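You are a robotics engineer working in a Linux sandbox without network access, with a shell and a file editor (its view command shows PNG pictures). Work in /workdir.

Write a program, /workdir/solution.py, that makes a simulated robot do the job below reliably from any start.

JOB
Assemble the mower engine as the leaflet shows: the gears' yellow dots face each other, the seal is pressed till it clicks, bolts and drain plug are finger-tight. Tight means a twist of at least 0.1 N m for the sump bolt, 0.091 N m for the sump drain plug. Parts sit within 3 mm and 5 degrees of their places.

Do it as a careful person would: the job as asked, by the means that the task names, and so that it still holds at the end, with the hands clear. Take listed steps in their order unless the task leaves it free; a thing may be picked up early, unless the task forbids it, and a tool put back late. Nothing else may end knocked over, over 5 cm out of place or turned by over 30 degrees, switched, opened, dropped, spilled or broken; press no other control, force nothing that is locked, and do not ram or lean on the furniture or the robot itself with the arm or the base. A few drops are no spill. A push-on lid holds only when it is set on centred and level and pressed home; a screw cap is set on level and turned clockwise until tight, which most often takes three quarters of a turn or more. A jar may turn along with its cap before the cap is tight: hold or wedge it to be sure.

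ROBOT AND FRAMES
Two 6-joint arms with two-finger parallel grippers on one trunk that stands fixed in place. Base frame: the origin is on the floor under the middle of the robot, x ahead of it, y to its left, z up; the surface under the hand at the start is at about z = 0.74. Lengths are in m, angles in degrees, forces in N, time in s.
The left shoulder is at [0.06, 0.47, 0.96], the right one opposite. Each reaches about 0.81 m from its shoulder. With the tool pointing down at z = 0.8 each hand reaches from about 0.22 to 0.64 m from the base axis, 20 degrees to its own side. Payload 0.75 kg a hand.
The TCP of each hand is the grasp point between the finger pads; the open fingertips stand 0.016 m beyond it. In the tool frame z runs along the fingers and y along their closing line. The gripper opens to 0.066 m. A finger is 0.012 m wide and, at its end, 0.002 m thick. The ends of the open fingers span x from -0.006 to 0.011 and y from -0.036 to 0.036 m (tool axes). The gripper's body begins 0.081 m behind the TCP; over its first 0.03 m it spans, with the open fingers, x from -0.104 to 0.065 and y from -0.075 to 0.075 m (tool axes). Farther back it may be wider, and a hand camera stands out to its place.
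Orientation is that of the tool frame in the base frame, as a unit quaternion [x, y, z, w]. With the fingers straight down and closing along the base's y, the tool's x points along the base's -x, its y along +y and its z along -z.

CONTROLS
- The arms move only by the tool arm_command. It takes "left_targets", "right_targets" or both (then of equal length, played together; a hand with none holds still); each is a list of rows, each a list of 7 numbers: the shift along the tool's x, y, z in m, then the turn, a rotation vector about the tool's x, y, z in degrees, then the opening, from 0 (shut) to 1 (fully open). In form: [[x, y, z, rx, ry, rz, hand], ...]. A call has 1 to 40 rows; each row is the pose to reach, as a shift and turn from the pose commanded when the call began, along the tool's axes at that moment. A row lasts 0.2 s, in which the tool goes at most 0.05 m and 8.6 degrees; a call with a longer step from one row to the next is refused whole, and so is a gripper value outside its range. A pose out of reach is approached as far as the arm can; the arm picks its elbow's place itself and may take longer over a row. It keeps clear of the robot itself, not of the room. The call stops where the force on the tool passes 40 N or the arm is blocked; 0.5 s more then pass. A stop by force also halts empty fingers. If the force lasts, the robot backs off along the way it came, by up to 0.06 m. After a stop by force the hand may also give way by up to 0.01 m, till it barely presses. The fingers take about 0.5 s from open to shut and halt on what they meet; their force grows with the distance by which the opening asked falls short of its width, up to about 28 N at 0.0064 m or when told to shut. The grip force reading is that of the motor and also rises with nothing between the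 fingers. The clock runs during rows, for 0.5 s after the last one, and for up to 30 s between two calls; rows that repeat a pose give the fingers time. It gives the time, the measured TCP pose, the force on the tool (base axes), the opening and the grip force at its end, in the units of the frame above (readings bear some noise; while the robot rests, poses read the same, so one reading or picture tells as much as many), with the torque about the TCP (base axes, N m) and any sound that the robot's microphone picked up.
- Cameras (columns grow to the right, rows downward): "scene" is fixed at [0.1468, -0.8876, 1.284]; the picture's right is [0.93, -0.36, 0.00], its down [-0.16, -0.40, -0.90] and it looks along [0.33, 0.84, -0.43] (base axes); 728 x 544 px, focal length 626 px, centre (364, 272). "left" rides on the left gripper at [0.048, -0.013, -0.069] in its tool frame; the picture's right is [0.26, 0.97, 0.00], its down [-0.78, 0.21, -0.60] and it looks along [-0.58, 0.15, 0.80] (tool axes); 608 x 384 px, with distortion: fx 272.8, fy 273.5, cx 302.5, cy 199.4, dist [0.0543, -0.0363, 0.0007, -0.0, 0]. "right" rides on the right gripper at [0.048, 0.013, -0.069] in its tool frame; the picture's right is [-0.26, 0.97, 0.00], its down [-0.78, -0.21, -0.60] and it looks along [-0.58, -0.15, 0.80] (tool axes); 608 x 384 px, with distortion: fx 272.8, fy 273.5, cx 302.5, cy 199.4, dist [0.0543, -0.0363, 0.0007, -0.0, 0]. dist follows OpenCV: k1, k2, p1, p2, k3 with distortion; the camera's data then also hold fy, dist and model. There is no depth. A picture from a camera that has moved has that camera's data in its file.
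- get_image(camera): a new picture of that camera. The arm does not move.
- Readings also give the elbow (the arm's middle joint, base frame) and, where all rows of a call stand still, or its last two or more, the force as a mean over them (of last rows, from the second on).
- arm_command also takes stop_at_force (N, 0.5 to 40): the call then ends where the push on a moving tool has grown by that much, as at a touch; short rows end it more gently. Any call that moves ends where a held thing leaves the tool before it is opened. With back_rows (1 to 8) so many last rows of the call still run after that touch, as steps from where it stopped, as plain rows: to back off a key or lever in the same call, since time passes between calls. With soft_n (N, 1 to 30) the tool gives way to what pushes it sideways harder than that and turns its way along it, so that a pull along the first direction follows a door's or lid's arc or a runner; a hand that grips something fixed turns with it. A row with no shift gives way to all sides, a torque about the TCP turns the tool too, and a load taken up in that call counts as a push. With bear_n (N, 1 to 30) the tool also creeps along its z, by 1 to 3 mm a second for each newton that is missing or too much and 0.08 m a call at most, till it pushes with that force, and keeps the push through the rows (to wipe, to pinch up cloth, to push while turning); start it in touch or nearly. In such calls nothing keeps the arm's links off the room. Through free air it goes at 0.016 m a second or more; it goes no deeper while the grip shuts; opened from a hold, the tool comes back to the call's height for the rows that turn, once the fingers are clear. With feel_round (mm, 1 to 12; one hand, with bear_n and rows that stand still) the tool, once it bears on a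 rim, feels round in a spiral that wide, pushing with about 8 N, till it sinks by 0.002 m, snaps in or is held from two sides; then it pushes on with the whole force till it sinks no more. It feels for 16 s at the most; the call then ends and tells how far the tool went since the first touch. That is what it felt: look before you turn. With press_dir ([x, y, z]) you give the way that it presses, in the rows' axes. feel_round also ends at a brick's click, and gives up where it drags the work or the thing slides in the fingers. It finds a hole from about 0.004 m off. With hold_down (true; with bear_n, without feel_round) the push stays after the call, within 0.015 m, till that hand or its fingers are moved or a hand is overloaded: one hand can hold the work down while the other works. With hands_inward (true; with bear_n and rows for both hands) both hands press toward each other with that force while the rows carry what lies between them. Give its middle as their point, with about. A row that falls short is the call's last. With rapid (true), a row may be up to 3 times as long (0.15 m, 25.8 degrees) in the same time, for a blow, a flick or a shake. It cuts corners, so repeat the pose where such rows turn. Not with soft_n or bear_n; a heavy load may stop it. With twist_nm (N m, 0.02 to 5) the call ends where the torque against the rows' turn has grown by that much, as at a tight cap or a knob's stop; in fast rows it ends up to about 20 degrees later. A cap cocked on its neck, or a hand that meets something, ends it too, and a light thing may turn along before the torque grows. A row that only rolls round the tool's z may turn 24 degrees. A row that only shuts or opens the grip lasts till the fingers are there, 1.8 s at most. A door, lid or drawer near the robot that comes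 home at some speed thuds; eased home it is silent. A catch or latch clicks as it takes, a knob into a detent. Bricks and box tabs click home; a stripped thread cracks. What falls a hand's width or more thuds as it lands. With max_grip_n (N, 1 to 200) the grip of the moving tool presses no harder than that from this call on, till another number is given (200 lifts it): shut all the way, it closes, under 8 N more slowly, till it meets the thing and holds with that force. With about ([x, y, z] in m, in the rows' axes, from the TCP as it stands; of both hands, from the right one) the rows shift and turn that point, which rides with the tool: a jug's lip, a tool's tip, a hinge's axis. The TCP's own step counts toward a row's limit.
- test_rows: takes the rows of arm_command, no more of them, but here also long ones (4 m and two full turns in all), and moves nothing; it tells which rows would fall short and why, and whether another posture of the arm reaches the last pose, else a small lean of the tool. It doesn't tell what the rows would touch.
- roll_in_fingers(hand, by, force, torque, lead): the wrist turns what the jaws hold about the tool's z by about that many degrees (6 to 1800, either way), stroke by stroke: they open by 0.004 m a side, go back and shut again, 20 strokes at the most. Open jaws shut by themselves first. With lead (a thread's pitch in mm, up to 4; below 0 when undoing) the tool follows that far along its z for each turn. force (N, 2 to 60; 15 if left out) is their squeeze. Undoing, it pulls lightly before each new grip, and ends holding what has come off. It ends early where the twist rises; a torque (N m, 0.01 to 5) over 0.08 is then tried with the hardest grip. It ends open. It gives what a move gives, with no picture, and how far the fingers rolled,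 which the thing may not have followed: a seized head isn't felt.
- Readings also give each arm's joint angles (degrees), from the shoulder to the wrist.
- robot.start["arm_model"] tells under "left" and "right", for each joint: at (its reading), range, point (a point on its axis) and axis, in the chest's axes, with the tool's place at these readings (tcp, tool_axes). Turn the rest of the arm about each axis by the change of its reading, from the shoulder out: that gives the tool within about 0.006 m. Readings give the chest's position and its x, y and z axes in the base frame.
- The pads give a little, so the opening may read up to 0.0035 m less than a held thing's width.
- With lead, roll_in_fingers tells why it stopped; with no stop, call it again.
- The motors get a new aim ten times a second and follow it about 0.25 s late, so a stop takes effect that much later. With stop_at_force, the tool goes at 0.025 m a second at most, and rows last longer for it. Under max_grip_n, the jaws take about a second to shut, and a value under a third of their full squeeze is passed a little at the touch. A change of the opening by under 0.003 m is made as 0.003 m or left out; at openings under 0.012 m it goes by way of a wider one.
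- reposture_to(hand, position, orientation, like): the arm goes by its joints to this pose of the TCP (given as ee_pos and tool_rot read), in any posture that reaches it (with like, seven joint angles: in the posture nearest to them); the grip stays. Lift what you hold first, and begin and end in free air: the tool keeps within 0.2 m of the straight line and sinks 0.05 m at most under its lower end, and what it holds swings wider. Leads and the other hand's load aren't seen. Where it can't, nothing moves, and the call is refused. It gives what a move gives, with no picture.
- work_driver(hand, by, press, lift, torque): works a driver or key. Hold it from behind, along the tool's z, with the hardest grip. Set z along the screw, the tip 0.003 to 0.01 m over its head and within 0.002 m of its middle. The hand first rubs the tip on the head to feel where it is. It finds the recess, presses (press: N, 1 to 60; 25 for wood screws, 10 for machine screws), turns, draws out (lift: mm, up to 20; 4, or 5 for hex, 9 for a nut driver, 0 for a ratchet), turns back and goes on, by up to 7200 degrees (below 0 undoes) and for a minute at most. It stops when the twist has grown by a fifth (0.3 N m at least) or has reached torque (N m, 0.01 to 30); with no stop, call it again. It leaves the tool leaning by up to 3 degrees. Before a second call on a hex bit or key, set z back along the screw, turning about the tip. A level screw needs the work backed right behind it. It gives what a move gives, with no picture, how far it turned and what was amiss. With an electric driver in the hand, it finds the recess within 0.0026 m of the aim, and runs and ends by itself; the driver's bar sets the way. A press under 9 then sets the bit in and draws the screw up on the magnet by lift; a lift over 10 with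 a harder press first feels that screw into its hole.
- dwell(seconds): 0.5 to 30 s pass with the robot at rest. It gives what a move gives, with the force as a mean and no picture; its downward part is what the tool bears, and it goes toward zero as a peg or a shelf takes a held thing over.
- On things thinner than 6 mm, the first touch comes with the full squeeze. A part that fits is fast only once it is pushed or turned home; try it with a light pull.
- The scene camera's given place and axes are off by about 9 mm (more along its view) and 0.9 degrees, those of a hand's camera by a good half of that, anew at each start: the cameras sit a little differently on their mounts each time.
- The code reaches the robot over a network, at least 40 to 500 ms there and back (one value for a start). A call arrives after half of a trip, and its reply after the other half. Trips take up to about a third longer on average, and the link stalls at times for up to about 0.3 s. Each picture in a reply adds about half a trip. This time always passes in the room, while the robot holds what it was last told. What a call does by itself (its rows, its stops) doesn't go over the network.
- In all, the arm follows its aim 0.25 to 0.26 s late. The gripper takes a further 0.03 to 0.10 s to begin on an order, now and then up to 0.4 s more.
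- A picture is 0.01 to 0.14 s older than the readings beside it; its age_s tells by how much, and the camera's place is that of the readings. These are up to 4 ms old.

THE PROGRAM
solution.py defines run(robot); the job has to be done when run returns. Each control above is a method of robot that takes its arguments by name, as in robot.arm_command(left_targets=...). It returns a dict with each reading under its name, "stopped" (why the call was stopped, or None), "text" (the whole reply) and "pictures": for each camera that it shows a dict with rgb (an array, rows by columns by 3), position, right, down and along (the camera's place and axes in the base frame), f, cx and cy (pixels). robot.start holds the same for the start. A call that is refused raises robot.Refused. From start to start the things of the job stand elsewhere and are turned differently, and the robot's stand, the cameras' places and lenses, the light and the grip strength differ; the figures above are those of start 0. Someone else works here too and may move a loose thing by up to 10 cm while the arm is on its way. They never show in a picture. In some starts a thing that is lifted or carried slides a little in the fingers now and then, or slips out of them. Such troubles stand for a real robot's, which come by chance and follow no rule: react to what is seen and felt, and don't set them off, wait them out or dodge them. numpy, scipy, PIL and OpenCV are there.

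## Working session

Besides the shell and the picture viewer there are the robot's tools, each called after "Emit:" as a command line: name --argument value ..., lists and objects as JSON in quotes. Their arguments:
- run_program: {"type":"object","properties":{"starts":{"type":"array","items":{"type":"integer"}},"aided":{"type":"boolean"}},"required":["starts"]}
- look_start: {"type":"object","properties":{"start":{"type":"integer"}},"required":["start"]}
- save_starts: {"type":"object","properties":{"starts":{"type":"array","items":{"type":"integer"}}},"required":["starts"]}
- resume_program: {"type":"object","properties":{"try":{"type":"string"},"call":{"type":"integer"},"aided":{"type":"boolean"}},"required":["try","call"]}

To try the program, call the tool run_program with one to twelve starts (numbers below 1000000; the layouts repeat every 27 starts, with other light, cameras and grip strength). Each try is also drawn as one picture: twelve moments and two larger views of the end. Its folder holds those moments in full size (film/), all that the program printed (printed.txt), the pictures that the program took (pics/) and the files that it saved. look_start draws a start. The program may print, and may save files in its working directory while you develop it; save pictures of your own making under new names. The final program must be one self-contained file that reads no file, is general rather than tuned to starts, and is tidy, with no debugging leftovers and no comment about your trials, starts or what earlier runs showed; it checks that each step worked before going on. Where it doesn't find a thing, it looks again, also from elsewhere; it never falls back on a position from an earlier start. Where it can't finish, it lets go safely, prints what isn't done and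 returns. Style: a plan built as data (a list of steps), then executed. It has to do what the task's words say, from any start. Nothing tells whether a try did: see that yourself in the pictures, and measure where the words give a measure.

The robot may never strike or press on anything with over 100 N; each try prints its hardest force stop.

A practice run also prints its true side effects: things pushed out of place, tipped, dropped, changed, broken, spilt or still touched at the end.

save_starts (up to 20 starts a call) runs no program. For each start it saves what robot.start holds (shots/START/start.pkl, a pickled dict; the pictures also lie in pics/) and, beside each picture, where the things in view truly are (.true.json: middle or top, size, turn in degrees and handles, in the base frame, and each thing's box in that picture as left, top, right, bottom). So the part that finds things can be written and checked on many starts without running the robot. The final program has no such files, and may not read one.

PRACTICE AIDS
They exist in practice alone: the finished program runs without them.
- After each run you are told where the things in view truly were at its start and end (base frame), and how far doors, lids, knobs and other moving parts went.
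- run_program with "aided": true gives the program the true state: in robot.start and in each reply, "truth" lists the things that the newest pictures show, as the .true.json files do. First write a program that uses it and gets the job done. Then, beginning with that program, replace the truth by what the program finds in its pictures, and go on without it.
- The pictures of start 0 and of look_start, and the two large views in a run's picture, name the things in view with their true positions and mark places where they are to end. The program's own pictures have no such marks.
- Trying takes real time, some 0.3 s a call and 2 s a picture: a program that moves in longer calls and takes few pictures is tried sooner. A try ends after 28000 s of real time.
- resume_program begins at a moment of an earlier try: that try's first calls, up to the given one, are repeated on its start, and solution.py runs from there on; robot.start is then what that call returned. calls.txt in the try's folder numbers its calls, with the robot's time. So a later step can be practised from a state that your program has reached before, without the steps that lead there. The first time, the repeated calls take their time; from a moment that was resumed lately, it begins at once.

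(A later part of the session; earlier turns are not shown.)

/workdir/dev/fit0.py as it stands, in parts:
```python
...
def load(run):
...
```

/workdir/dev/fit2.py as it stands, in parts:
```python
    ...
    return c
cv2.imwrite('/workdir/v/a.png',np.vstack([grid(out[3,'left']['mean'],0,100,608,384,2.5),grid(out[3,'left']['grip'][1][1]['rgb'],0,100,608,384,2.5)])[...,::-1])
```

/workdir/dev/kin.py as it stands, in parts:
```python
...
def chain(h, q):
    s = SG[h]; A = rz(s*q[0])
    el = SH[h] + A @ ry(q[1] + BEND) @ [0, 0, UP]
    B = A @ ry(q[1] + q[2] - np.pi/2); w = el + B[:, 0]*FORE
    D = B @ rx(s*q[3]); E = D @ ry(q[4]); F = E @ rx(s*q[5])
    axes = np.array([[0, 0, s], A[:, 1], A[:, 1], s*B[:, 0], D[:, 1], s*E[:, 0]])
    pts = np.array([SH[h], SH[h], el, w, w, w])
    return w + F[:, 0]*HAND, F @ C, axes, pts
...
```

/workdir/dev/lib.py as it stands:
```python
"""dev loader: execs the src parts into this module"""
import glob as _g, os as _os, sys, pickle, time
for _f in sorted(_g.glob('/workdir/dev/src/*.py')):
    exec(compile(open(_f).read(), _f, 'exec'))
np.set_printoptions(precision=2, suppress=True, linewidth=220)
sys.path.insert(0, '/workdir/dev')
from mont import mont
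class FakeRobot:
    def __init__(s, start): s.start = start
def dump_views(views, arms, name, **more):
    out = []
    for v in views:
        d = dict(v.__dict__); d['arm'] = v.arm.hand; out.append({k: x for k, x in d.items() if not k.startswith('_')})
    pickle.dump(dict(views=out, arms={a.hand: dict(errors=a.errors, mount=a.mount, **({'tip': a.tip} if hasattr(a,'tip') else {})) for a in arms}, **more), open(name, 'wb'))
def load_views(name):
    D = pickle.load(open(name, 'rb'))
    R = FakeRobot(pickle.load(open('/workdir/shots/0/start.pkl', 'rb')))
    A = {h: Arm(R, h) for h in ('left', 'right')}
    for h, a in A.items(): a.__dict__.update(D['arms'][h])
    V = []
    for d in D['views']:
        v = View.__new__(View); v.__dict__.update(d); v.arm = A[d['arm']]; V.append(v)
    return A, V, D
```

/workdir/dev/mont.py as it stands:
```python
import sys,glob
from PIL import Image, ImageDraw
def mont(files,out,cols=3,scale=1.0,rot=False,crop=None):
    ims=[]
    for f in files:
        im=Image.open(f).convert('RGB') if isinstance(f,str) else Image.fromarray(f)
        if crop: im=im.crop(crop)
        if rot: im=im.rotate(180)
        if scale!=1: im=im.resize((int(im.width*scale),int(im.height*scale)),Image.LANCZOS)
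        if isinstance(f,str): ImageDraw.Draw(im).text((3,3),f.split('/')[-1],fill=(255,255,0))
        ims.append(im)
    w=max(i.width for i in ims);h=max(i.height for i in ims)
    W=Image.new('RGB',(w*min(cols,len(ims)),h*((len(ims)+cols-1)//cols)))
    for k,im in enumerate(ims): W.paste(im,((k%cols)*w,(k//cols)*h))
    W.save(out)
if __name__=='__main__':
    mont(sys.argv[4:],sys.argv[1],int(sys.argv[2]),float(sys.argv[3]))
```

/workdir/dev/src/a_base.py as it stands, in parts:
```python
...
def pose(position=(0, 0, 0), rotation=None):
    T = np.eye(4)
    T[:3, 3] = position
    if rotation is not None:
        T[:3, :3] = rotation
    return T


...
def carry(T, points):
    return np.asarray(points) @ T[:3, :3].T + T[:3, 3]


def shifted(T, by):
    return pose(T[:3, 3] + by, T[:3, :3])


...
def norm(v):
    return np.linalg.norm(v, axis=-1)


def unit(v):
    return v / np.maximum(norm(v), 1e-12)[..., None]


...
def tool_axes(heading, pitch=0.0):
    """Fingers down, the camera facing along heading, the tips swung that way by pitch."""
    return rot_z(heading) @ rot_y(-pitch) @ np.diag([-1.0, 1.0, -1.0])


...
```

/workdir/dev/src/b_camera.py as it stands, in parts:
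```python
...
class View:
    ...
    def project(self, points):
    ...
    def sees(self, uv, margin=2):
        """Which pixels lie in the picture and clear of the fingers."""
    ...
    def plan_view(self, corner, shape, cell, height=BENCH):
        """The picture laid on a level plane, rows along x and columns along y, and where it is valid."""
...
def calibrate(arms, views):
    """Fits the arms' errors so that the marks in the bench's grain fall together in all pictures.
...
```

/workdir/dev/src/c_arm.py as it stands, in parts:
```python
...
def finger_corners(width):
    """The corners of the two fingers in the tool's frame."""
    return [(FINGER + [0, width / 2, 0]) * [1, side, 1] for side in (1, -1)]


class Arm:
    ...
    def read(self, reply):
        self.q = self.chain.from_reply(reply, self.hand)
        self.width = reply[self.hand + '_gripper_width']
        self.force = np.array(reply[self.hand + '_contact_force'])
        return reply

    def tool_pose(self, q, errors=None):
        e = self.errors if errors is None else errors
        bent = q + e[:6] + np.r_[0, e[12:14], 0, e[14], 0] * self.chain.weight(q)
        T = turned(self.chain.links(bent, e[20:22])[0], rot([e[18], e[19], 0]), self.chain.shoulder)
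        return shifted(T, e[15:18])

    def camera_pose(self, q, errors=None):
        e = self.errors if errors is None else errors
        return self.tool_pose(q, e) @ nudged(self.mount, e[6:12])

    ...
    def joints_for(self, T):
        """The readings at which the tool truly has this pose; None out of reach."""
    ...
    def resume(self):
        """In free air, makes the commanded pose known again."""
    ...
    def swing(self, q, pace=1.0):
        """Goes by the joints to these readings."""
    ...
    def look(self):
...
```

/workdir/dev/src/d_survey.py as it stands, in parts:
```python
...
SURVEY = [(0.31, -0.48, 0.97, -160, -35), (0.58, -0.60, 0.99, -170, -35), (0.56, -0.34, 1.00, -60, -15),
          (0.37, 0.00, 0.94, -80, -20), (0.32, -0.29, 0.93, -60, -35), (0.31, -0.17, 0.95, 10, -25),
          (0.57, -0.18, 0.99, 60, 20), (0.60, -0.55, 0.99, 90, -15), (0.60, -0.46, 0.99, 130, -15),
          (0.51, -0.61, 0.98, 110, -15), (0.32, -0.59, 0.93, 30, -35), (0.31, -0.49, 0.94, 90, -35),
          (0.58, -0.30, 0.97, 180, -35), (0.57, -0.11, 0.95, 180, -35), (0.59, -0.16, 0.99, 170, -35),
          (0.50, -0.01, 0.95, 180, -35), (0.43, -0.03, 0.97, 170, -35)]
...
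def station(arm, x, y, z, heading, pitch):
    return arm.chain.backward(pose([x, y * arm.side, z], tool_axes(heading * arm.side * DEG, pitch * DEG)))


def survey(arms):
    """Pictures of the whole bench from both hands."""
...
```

Emit:
run_program --starts '[0,1]' --aided true

```text
start 0: the program ran to its end; ended at 153 s after 74 calls; force stops 0; side effects: none; picture: runs/011_start0/film.png
truly, at the start (base frame, m): timing gear middle [0.321, -0.13, 0.747], turned 56.0 degrees; camshaft middle [0.602, -0.079, 0.778], turned 105.0 degrees; governor gear middle [0.34, -0.286, 0.749], turned 101.0 degrees; governor sleeve middle [0.498, -0.42, 0.749], turned 20.0 degrees; thrust washer middle [0.413, -0.202, 0.741], turned 61.0 degrees; ball bearing middle [0.447, -0.086, 0.746], turned 23.0 degrees; dowel pin middle [0.307, -0.367, 0.75], turned 51.0 degrees; dowel pin middle [0.368, -0.218, 0.75], turned 77.0 degrees; sump gasket middle [0.4, 0.309, 0.755], turned -119.0 degrees; sump cover middle [0.642, 0.371, 0.76], turned 68.0 degrees; drive pulley middle [0.741, -0.351, 0.751], turned -69.0 degrees; oil seal middle [0.436, -0.171, 0.744], turned 70.0 degrees; sump drain plug middle [0.39, -0.393, 0.75], turned 127.0 degrees; sump bolt middle [0.679, -0.244, 0.746], turned -24.0 degrees; sump bolt middle [0.322, -0.012, 0.746], turned -134.0 degrees; sump bolt middle [0.65, -0.324, 0.747], turned 106.0 degrees
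truly, at the end (base frame, m): timing gear middle [0.321, -0.13, 0.747], turned 56.0 degrees; camshaft middle [0.602, -0.079, 0.778], turned 105.0 degrees; governor gear middle [0.34, -0.286, 0.749], turned 101.0 degrees; governor sleeve middle [0.498, -0.42, 0.749], turned 20.0 degrees; thrust washer middle [0.413, -0.202, 0.741], turned 61.0 degrees; ball bearing middle [0.447, -0.086, 0.746], turned 23.0 degrees; dowel pin middle [0.307, -0.367, 0.75], turned 51.0 degrees; dowel pin middle [0.368, -0.218, 0.75], turned 77.0 degrees; sump gasket middle [0.4, 0.309, 0.755], turned -119.0 degrees; sump cover middle [0.642, 0.371, 0.76], turned 68.0 degrees; drive pulley middle [0.741, -0.351, 0.751], turned -69.0 degrees; oil seal middle [0.436, -0.171, 0.744], turned 70.0 degrees; sump drain plug middle [0.39, -0.393, 0.75], turned 127.0 degrees; sump bolt middle [0.679, -0.244, 0.746], turned -24.0 degrees; sump bolt middle [0.322, -0.012, 0.746], turned -134.0 degrees; sump bolt middle [0.65, -0.324, 0.747], turned 106.0 degrees

start 1: the program ran to its end; ended at 163 s after 74 calls; force stops 0; side effects: none; picture: runs/011_start1/film.png
truly, at the start (base frame, m): timing gear middle [0.268, -0.02, 0.747], turned 146.0 degrees; camshaft middle [0.479, -0.296, 0.783], turned -35.0 degrees; governor gear middle [0.266, -0.188, 0.749], turned 84.0 degrees; governor sleeve middle [0.324, -0.109, 0.749], turned 46.0 degrees; thrust washer middle [0.394, -0.019, 0.741], turned 170.0 degrees; ball bearing middle [0.285, -0.327, 0.746], turned -164.0 degrees; dowel pin middle [0.655, -0.212, 0.75], turned -88.0 degrees; dowel pin middle [0.268, 0.037, 0.75], turned -26.0 degrees; sump gasket middle [0.347, 0.395, 0.755], turned -71.0 degrees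; sump cover middle [0.592, 0.433, 0.76], turned 168.0 degrees; drive pulley middle [0.365, -0.357, 0.751], turned -158.0 degrees; oil seal middle [0.258, 0.113, 0.744], turned -28.0 degrees; sump drain plug middle [0.483, -0.041, 0.75], turned -172.0 degrees; sump bolt middle [0.537, -0.012, 0.747], turned -143.0 degrees; sump bolt middle [0.502, 0.209, 0.747], turned -70.0 degrees; sump bolt middle [0.552, 0.061, 0.747], turned 61.0 degrees
truly, at the end (base frame, m): timing gear middle [0.268, -0.02, 0.747], turned 146.0 degrees; camshaft middle [0.479, -0.296, 0.783], turned -35.0 degrees; governor gear middle [0.266, -0.188, 0.749], turned 84.0 degrees; governor sleeve middle [0.324, -0.109, 0.749], turned 46.0 degrees; thrust washer middle [0.394, -0.019, 0.741], turned 170.0 degrees; ball bearing middle [0.285, -0.327, 0.746], turned -164.0 degrees; dowel pin middle [0.655, -0.212, 0.75], turned -88.0 degrees; dowel pin middle [0.268, 0.037, 0.75], turned -26.0 degrees; sump gasket middle [0.347, 0.395, 0.755], turned -71.0 degrees; sump cover middle [0.592, 0.433, 0.76], turned 168.0 degrees; drive pulley middle [0.365, -0.357, 0.751], turned -158.0 degrees; oil seal middle [0.258, 0.113, 0.744], turned -28.0 degrees; sump drain plug middle [0.483, -0.041, 0.75], turned -172.0 degrees; sump bolt middle [0.537, -0.012, 0.747], turned -143.0 degrees; sump bolt middle [0.502, 0.209, 0.747], turned -70.0 degrees; sump bolt middle [0.552, 0.061, 0.747], turned 61.0 degrees
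```

```bash
cd /workdir; cat > dev/cal_runs.py <<'E'
import sys;sys.path.insert(0,'/workdir/dev')
from lib import *
def mosaic(V,corner=(.2,-.7),shape=(700,1400),cell=MM,height=BENCH):
    acc=np.zeros((*shape,3),np.float32);W=np.zeros(shape,np.float32)
    X,Y=np.meshgrid(corner[0]+np.arange(shape[0])*cell,corner[1]+np.arange(shape[1])*cell,indexing='ij')
    for v in V:
        top,ok=v.plan_view(corner,shape,cell,height)
        h=v.eye[2]-height;w=(ok*(h/np.sqrt(h*h+(X-v.eye[0])**2+(Y-v.eye[1])**2))**40).astype(np.float32)
        acc+=top*w[...,None];W+=w
    return (acc/(W[...,None]+1e-30)).astype(np.uint8)[::-1,::-1]
if __name__=='__main__':
  for d in sys.argv[1:]:
    A,V,D=load_views(d+'/survey.pkl');t=time.time()
    r=calibrate(list(A.values()),V);st=int(d.split('start')[1].strip('/'))
    print(st,'res %.2f t %.0f'%(r/MM,time.time()-t),' | '.join(str(a.errors[:6]/DEG)+str(a.errors[6:9]/MM) for a in A.values()))
    os_=__import__('os');os_.makedirs('/workdir/data',exist_ok=True)
    dump_views(V,A.values(),f'/workdir/data/s{st}.pkl',truth=D['truth'],truth0=D['truth0'],scene=D['scene'])
    cv2.imwrite(f'/workdir/data/m{st}.png',mosaic(V)[...,::-1])
E
export OMP_NUM_THREADS=1 OPENBLAS_NUM_THREADS=1; python dev/cal_runs.py runs/011_start0 & python dev/cal_runs.py runs/011_start1; wait
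```

```text
1 res 0.16 t 9 [-0.61 -0.24  0.24  1.84 -2.48 -1.63][-1.64  1.02  1.56] | [ 0.16  0.64 -0.4  -0.42 -3.01  4.15][-4.04  3.2   4.18]
0 res 0.14 t 9 [-0.55 -0.36  0.24  3.61 -2.37  1.93][-2.51 -3.53 -1.24] | [-1.12 -0.09 -0.15  1.59  0.9   1.8 ][-3.19  2.35 -0.12]
```

View /workdir/data/m1.png

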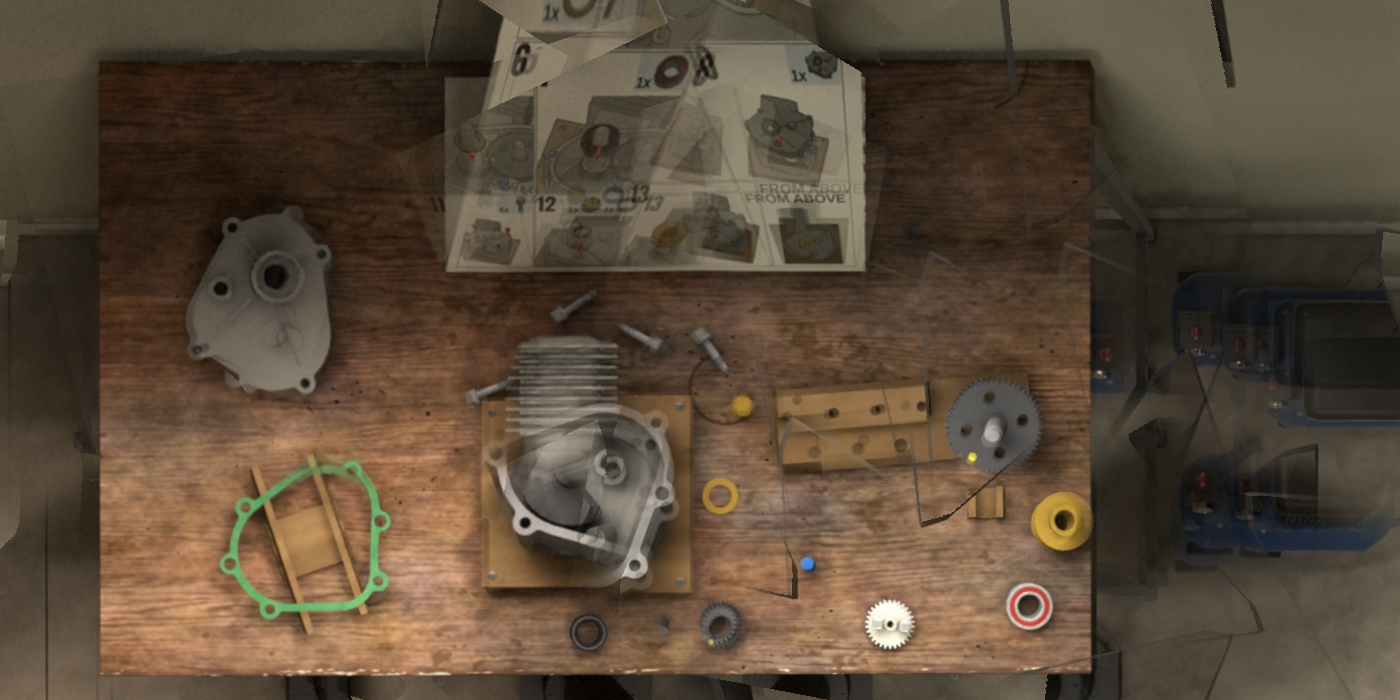

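```bash
cd /workdir
cat > /tmp/t.py <<'E'
import sys;sys.path.insert(0,'/workdir/dev')
from cal_runs import *
A,V,D=load_views('/workdir/data/s0.pkl')
out=[]
for h in (.80,.805,.81,.815,.82,.88):
    acc=0;W=0
    for v in V:
        top,ok=v.plan_view((.34,-.04),(480,480),.5*MM,h);d=v.eye-[.46,.08,h];w=ok*(d[2]/norm(d))**6
        acc=acc+top*w[...,None];W=W+w
    im=(acc/(W[...,None]+1e-9)).astype(np.uint8)[::-1,::-1].copy();cv2.putText(im,str(h),(5,20),0,.6,(255,255,0));out.append(im)
mont(out,'/workdir/v/a.png',3)
E
python /tmp/t.py
```

```text
(no output)
```

View /workdir/v/a.png

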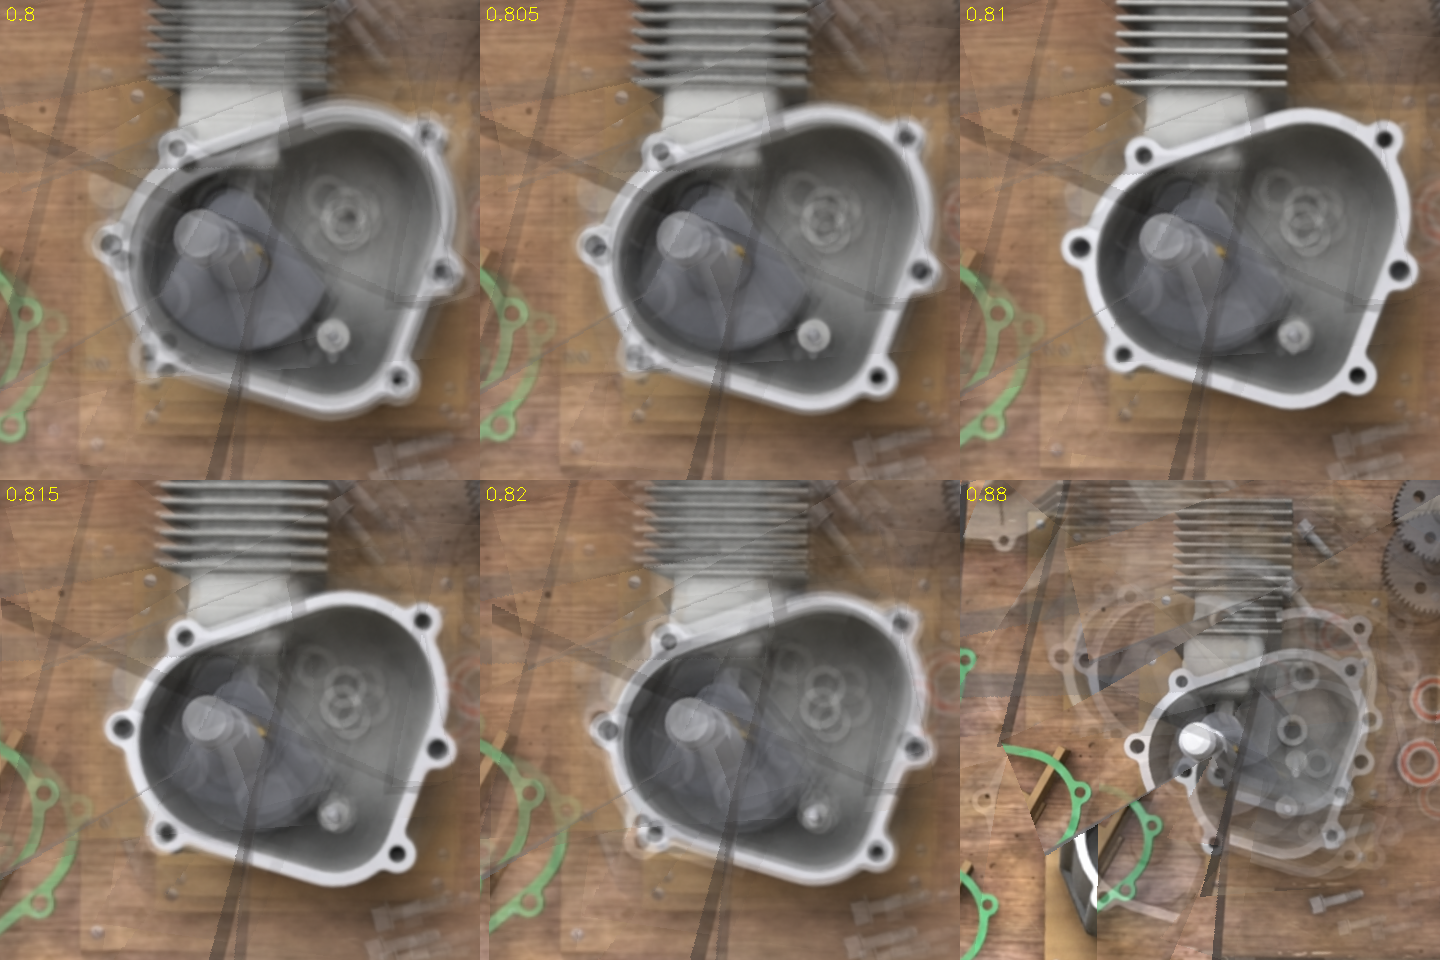

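```bash
cd /workdir; cat > solution.py <<'E'
import sys; sys.path.insert(0,'/workdir/dev')
import os; os.environ['OMP_NUM_THREADS']='1'
from lib import *
def run(robot):
    arms=[Arm(robot,h) for h in ('left','right')];L,R=arms
    V=survey(arms);print(calibrate(arms,V))
    for v in V:v.tag='survey'
    tr=robot.start['truth'];tr=tr['things'] if isinstance(tr,dict) else tr
    cyl=[(t['centre'][:2],max(t['size'][:2])/2+.004 if t['name']!='sump bolt' else .03,t['foot_top_z'][1]) for t in tr]
    cyl+=[((.455,.06),.10,.815),((.56,.08),.07,.815),((.4505,.0815),.014,.885)]+[((.52,y),.05,.78) for y in np.arange(-.32,-.1,.03)]
    t=np.linspace(0,1,6)[:,None,None,None]
    pts=np.vstack([(c[:,None]*t+c[None]*(1-t)).reshape(-1,3) for c in finger_corners(OPEN)]+[np.array([(x,y,z) for x in np.linspace(-.12,.09,12) for y in np.linspace(-.075,.075,8) for z in(-.055 if x>.03 and abs(y)<.04 else -.081,-.13)])])
    def free(T):
        b=carry(T,pts)
        if b[:,2].min()<BENCH+.012 or ((b[:,0]>.655+.45*(b[:,2]-.74))&(b[:,1]>-.2)&(b[:,1]<.26)).any():return False
        return not any(((norm(b[:,:2]-c)<r+.008)&(b[:,2]<z+.01)).any() for c,r,z in cyl)
    rng=np.random.default_rng(0)
    def shoot(a,tag,p,d,n,pm=40):
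        C=[];p=np.array(p)
        for _ in range(1500):
            Rm=tool_axes(rng.uniform(-np.pi,np.pi),rng.uniform(-pm,pm)*DEG);T=pose(p-Rm@[.006,0,d],Rm)
            q=a.joints_for(T)
            if q is None or q[2]<36*DEG or abs(q[3])>80*DEG or q[4]<20*DEG: continue
            if not all(free(shifted(T,UP*h)) for h in (0,.02,.05)):continue
            hi=next((x for x in (a.joints_for(shifted(T,UP*max(.94-T[2,3],0)+s*unit(a.chain.shoulder-T[:3,3]))) for s in (0,.03)) if x is not None),None)
            if hi is None or not free(a.tool_pose(hi)):continue
            C.append((unit(a.camera_pose(q)[:3,3]-p),q,hi))
            if len(C)>120:break
        if not C: print('none',tag);return
        ch=[max(C,key=lambda c:c[0][2])]
        while len(ch)<n: ch.append(max(C,key=lambda c:min(norm(c[0]-k[0]) for k in ch)))
        for _,q,hi in sorted(ch,key=lambda c:c[1][5]):
            a.resume();ok=a.swing(hi) and a.swing(q);v=a.look();v.tag=tag;V.append(v);ok=a.swing(hi) and ok
            if not ok:print(tag,a.reply['stopped'],a.reply['text'][-150:])
    P={}
    for t_ in tr:P.setdefault(t_['name'],[]).append(t_['centre'])
    shoot(L,'engine',(.455,.06,.81),.11,9)
    shoot(L,'key',(.445,.075,.80),.06,5)
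    shoot(L,'top',(.4505,.0815,.87),.04,4,55)
    shoot(L,'gov',(.412,.034,.81),.035,4)
    shoot(L,'bore',(.47,.025,.77),.08,4)
    shoot(L,'cover',P['sump cover'][0],.09,9,50)
    shoot(L,'gasket',P['sump gasket'][0],.11,4)
    shoot(L,'sump bolt',P['sump bolt'][1],.015,6)
    L.swing(station(L,*PARK))
    for n,d,k in (('timing gear',.02,6),('camshaft',.06,6),('governor gear',.022,6),('governor sleeve',.015,4),('thrust washer',.015,3),('ball bearing',.02,4),('dowel pin',.015,4),('drive pulley',.03,5),('oil seal',.018,5),('sump drain plug',.018,5)):
        shoot(R,n,P[n][0],d,k,50)
    shoot(R,'rack',(.52,-.21,.76),.13,5);shoot(R,'rail',(.43,-.335,.75),.03,3)
    dump_views(V,arms,'close.pkl')
    R.swing(R.joints_for(pose((.36,-.2,1.0),tool_axes(90*DEG,45*DEG))))
    for h in (0,45,90,-45,-90,-135):
        q=L.joints_for(pose((.36,.06,.95),tool_axes(h*DEG,0)))
        if q is not None:
            L.swing(q);v=R.look();v.tag='grip';v.other=L.tool;V.append(v)
    dump_views(V,arms,'close.pkl')
E
```

```text
(no output)
```

Emit:
run_program --starts '[0]' --aided true

```text
start 0: the program ran to its end; ended at 678 s after 302 calls; force stops 0; side effects: none; picture: runs/012_start0/film.png
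truly, at the start (base frame, m): timing gear middle [0.321, -0.13, 0.747], turned 56.0 degrees; camshaft middle [0.602, -0.079, 0.778], turned 105.0 degrees; governor gear middle [0.34, -0.286, 0.749], turned 101.0 degrees; governor sleeve middle [0.498, -0.42, 0.749], turned 20.0 degrees; thrust washer middle [0.413, -0.202, 0.741], turned 61.0 degrees; ball bearing middle [0.447, -0.086, 0.746], turned 23.0 degrees; dowel pin middle [0.307, -0.367, 0.75], turned 51.0 degrees; dowel pin middle [0.368, -0.218, 0.75], turned 77.0 degrees; sump gasket middle [0.4, 0.309, 0.755], turned -119.0 degrees; sump cover middle [0.642, 0.371, 0.76], turned 68.0 degrees; drive pulley middle [0.741, -0.351, 0.751], turned -69.0 degrees; oil seal middle [0.436, -0.171, 0.744], turned 70.0 degrees; sump drain plug middle [0.39, -0.393, 0.75], turned 127.0 degrees; sump bolt middle [0.679, -0.244, 0.746], turned -24.0 degrees; sump bolt middle [0.322, -0.012, 0.746], turned -134.0 degrees; sump bolt middle [0.65, -0.324, 0.747], turned 106.0 degrees
truly, at the end (base frame, m): timing gear middle [0.321, -0.13, 0.747], turned 56.0 degrees; camshaft middle [0.602, -0.079, 0.778], turned 105.0 degrees; governor gear middle [0.34, -0.286, 0.749], turned 101.0 degrees; governor sleeve middle [0.498, -0.42, 0.749], turned 20.0 degrees; thrust washer middle [0.413, -0.202, 0.741], turned 61.0 degrees; ball bearing middle [0.447, -0.086, 0.746], turned 23.0 degrees; dowel pin middle [0.307, -0.367, 0.75], turned 51.0 degrees; dowel pin middle [0.368, -0.218, 0.75], turned 77.0 degrees; sump gasket middle [0.4, 0.309, 0.755], turned -119.0 degrees; sump cover middle [0.642, 0.371, 0.76], turned 68.0 degrees; drive pulley middle [0.741, -0.351, 0.751], turned -69.0 degrees; oil seal middle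 [0.436, -0.171, 0.744], turned 70.0 degrees; sump drain plug middle [0.39, -0.393, 0.75], turned 127.0 degrees; sump bolt middle [0.679, -0.244, 0.746], turned -24.0 degrees; sump bolt middle [0.322, -0.012, 0.746], turned -134.0 degrees; sump bolt middle [0.65, -0.324, 0.747], turned 106.0 degrees
0.00015651540486912605
none sump bolt
none timing gear
none camshaft
none governor gear
none governor sleeve
none thrust washer
none ball bearing
none dowel pin
none drive pulley
none oil seal
```

```bash
cd /workdir; python - <<'E'
s=open('solution.py').read()
s=s.replace("    V=survey(arms);print(calibrate(arms,V))\n    for v in V:v.tag='survey'\n","    V=[];A0=load_views('/workdir/runs/012_start0/close.pkl')[0]\n    for a in arms:a.errors=A0[a.hand].errors;a.resume();a.swing(station(a,*PARK))\n")
a=s.index("    shoot(L,'engine'");b=s.index("    shoot(R,'rack'")
s=s[:a]+"""    shoot(L,'sump bolt',P['sump bolt'][1],.038,6,50)
    L.swing(station(L,*PARK))
    for n,d,k in (('timing gear',.04,6),('camshaft',.075,6),('governor gear',.042,6),('governor sleeve',.036,4),('thrust washer',.04,3),('ball bearing',.04,4),('dowel pin',.036,4),('drive pulley',.048,5),('oil seal',.04,5)):
        shoot(R,n,P[n][0],d,k,50)
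    dump_views(V,arms,'close.pkl')
"""
open('solution.py','w').write(s)
E
cat > /tmp/t.py <<'E'
import sys;sys.path.insert(0,'/workdir/dev')
from lib import *
A,V,D=load_views('/workdir/runs/012_start0/close.pkl')
import collections;print(collections.Counter(v.tag for v in V))
g=lambda v:(255*(v.rgb/255)**.75).astype(np.uint8)
mont([g(v)[:300,100:508] for v in V if v.tag in('key','top','gov','bore')][:16],'/workdir/v/a.png',4,1.15)
mont([g(v) for v in V if v.tag in('grip',)],'/workdir/v/b.png',3,1,rot=True)
E
python /tmp/t.py
```

```text
Counter({'survey': 34, 'engine': 9, 'cover': 9, 'grip': 6, 'key': 5, 'sump drain plug': 5, 'rack': 5, 'top': 4, 'gov': 4, 'bore': 4, 'gasket': 4, 'rail': 3})
```

Emit:
run_program --starts '[0]' --aided true

```text
start 0: the program ran to its end; ended at 456 s after 183 calls; force stops 0; side effects: none; picture: runs/013_start0/film.png
truly, at the start (base frame, m): timing gear middle [0.321, -0.13, 0.747], turned 56.0 degrees; camshaft middle [0.602, -0.079, 0.778], turned 105.0 degrees; governor gear middle [0.34, -0.286, 0.749], turned 101.0 degrees; governor sleeve middle [0.498, -0.42, 0.749], turned 20.0 degrees; thrust washer middle [0.413, -0.202, 0.741], turned 61.0 degrees; ball bearing middle [0.447, -0.086, 0.746], turned 23.0 degrees; dowel pin middle [0.307, -0.367, 0.75], turned 51.0 degrees; dowel pin middle [0.368, -0.218, 0.75], turned 77.0 degrees; sump gasket middle [0.4, 0.309, 0.755], turned -119.0 degrees; sump cover middle [0.642, 0.371, 0.76], turned 68.0 degrees; drive pulley middle [0.741, -0.351, 0.751], turned -69.0 degrees; oil seal middle [0.436, -0.171, 0.744], turned 70.0 degrees; sump drain plug middle [0.39, -0.393, 0.75], turned 127.0 degrees; sump bolt middle [0.679, -0.244, 0.746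], turned -24.0 degrees; sump bolt middle [0.322, -0.012, 0.746], turned -134.0 degrees; sump bolt middle [0.65, -0.324, 0.747], turned 106.0 degrees
truly, at the end (base frame, m): timing gear middle [0.321, -0.13, 0.747], turned 56.0 degrees; camshaft middle [0.602, -0.079, 0.778], turned 105.0 degrees; governor gear middle [0.34, -0.286, 0.749], turned 101.0 degrees; governor sleeve middle [0.498, -0.42, 0.749], turned 20.0 degrees; thrust washer middle [0.413, -0.202, 0.741], turned 61.0 degrees; ball bearing middle [0.447, -0.086, 0.746], turned 23.0 degrees; dowel pin middle [0.307, -0.367, 0.75], turned 51.0 degrees; dowel pin middle [0.368, -0.218, 0.75], turned 77.0 degrees; sump gasket middle [0.4, 0.309, 0.755], turned -119.0 degrees; sump cover middle [0.642, 0.371, 0.76], turned 68.0 degrees; drive pulley middle [0.741, -0.351, 0.751], turned -69.0 degrees; oil seal middle [0.436, -0.171, 0.744], turned 70.0 degrees; sump drain plug middle [0.39, -0.393, 0.75], turned 127.0 degrees; sump bolt middle [0.679, -0.244, 0.746], turned -24.0 degrees; sump bolt middle [0.322, -0.012, 0.746], turned -134.0 degrees; sump bolt middle [0.65, -0.324, 0.747], turned 106.0 degrees
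none sump bolt
```

View /workdir/v/a.png

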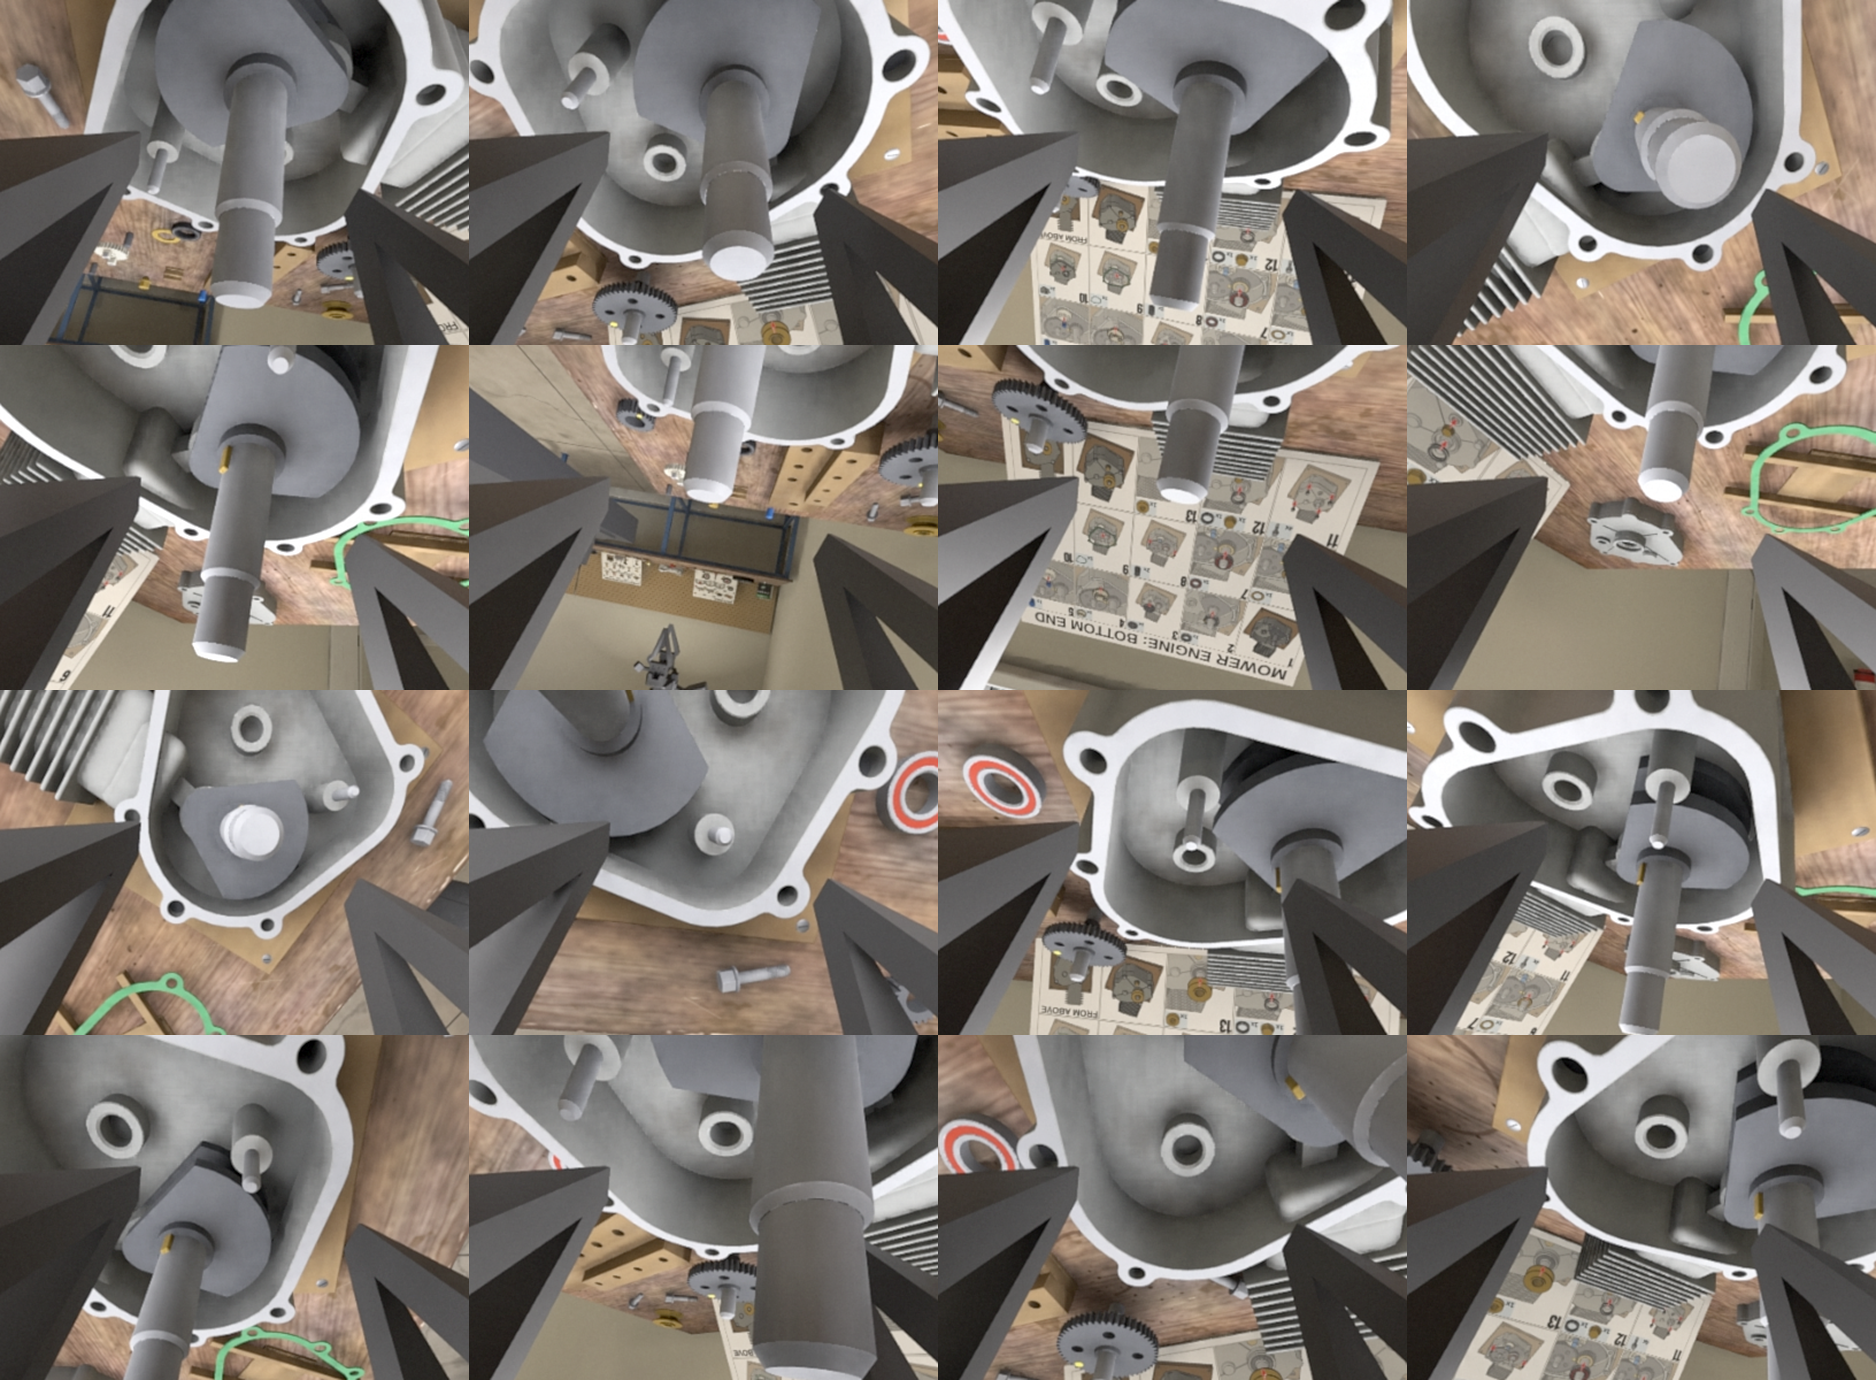

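View /workdir/v/b.png

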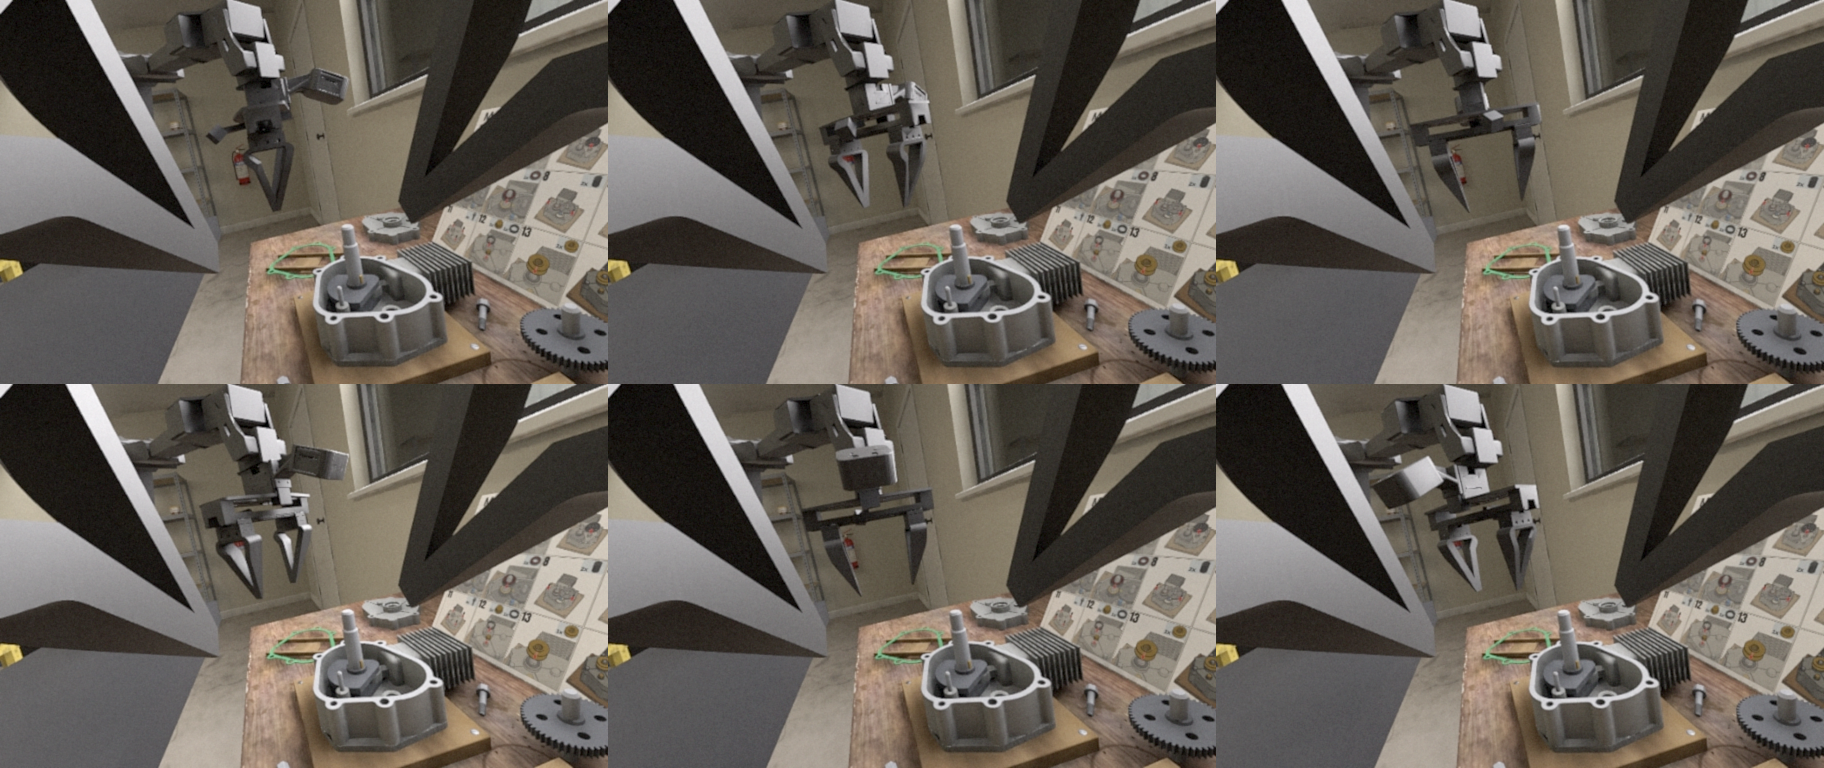

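```bash
cd /workdir
cat > dev/cu.py <<'E'
import sys;sys.path.insert(0,'/workdir/dev')
from lib import *
A,V,D=load_views('/workdir/runs/012_start0/close.pkl');V+=load_views('/workdir/runs/013_start0/close.pkl')[1]
import json
TR={}
for t in json.load(open('/workdir/shots/0/pics/000_scene.true.json'))['things']:TR.setdefault(t['name'],[]).append(t)
def tagged(*t):return [v for v in V if v.tag in t]
def facing(v,p,half,n=300,gamma=.7):
    """picture resampled on a plane through p facing the camera, upright"""
    p=np.array(p,float);d=unit(p-v.eye);r=unit(np.cross(d,UP));u=np.cross(r,d);s=np.linspace(-half,half,n)
    uv=v.project(p+s[None,:,None]*r-s[:,None,None]*u).astype(np.float32)
    im=cv2.remap(v.rgb,uv[...,0],uv[...,1],cv2.INTER_CUBIC)
    return (255*(im/255)**gamma).astype(np.uint8)
E
cat > /tmp/t.py <<'E'
import sys;sys.path.insert(0,'/workdir/dev')
from cu import *
out=[]
for n,h,k in (('timing gear',.026,4),('camshaft',.055,6),('governor gear',.028,5),('governor sleeve',.015,2),('thrust washer',.022,1),('ball bearing',.026,2),('dowel pin',.015,2),('drive pulley',.034,4),('oil seal',.023,3),('sump drain plug',.017,4)):
    vs=sorted(tagged(n),key=lambda v:-unit(v.eye-TR[n][0]['centre'])[2]);vs=[vs[0]]+vs[::-1][:k-1]
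    out+=[facing(v,TR[n][0]['centre'],h,270) for v in vs]
p=np.array(TR['sump bolt'][1]['centre']);vs=sorted([v for v in V if v.sees(v.project(p),30)],key=lambda v:norm(v.eye-p))[:2]
out+=[facing(v,p,.03,270) for v in vs]
mont(out,'/workdir/v/a.png',7)
E
python /tmp/t.py
```

```text
(no output)
```

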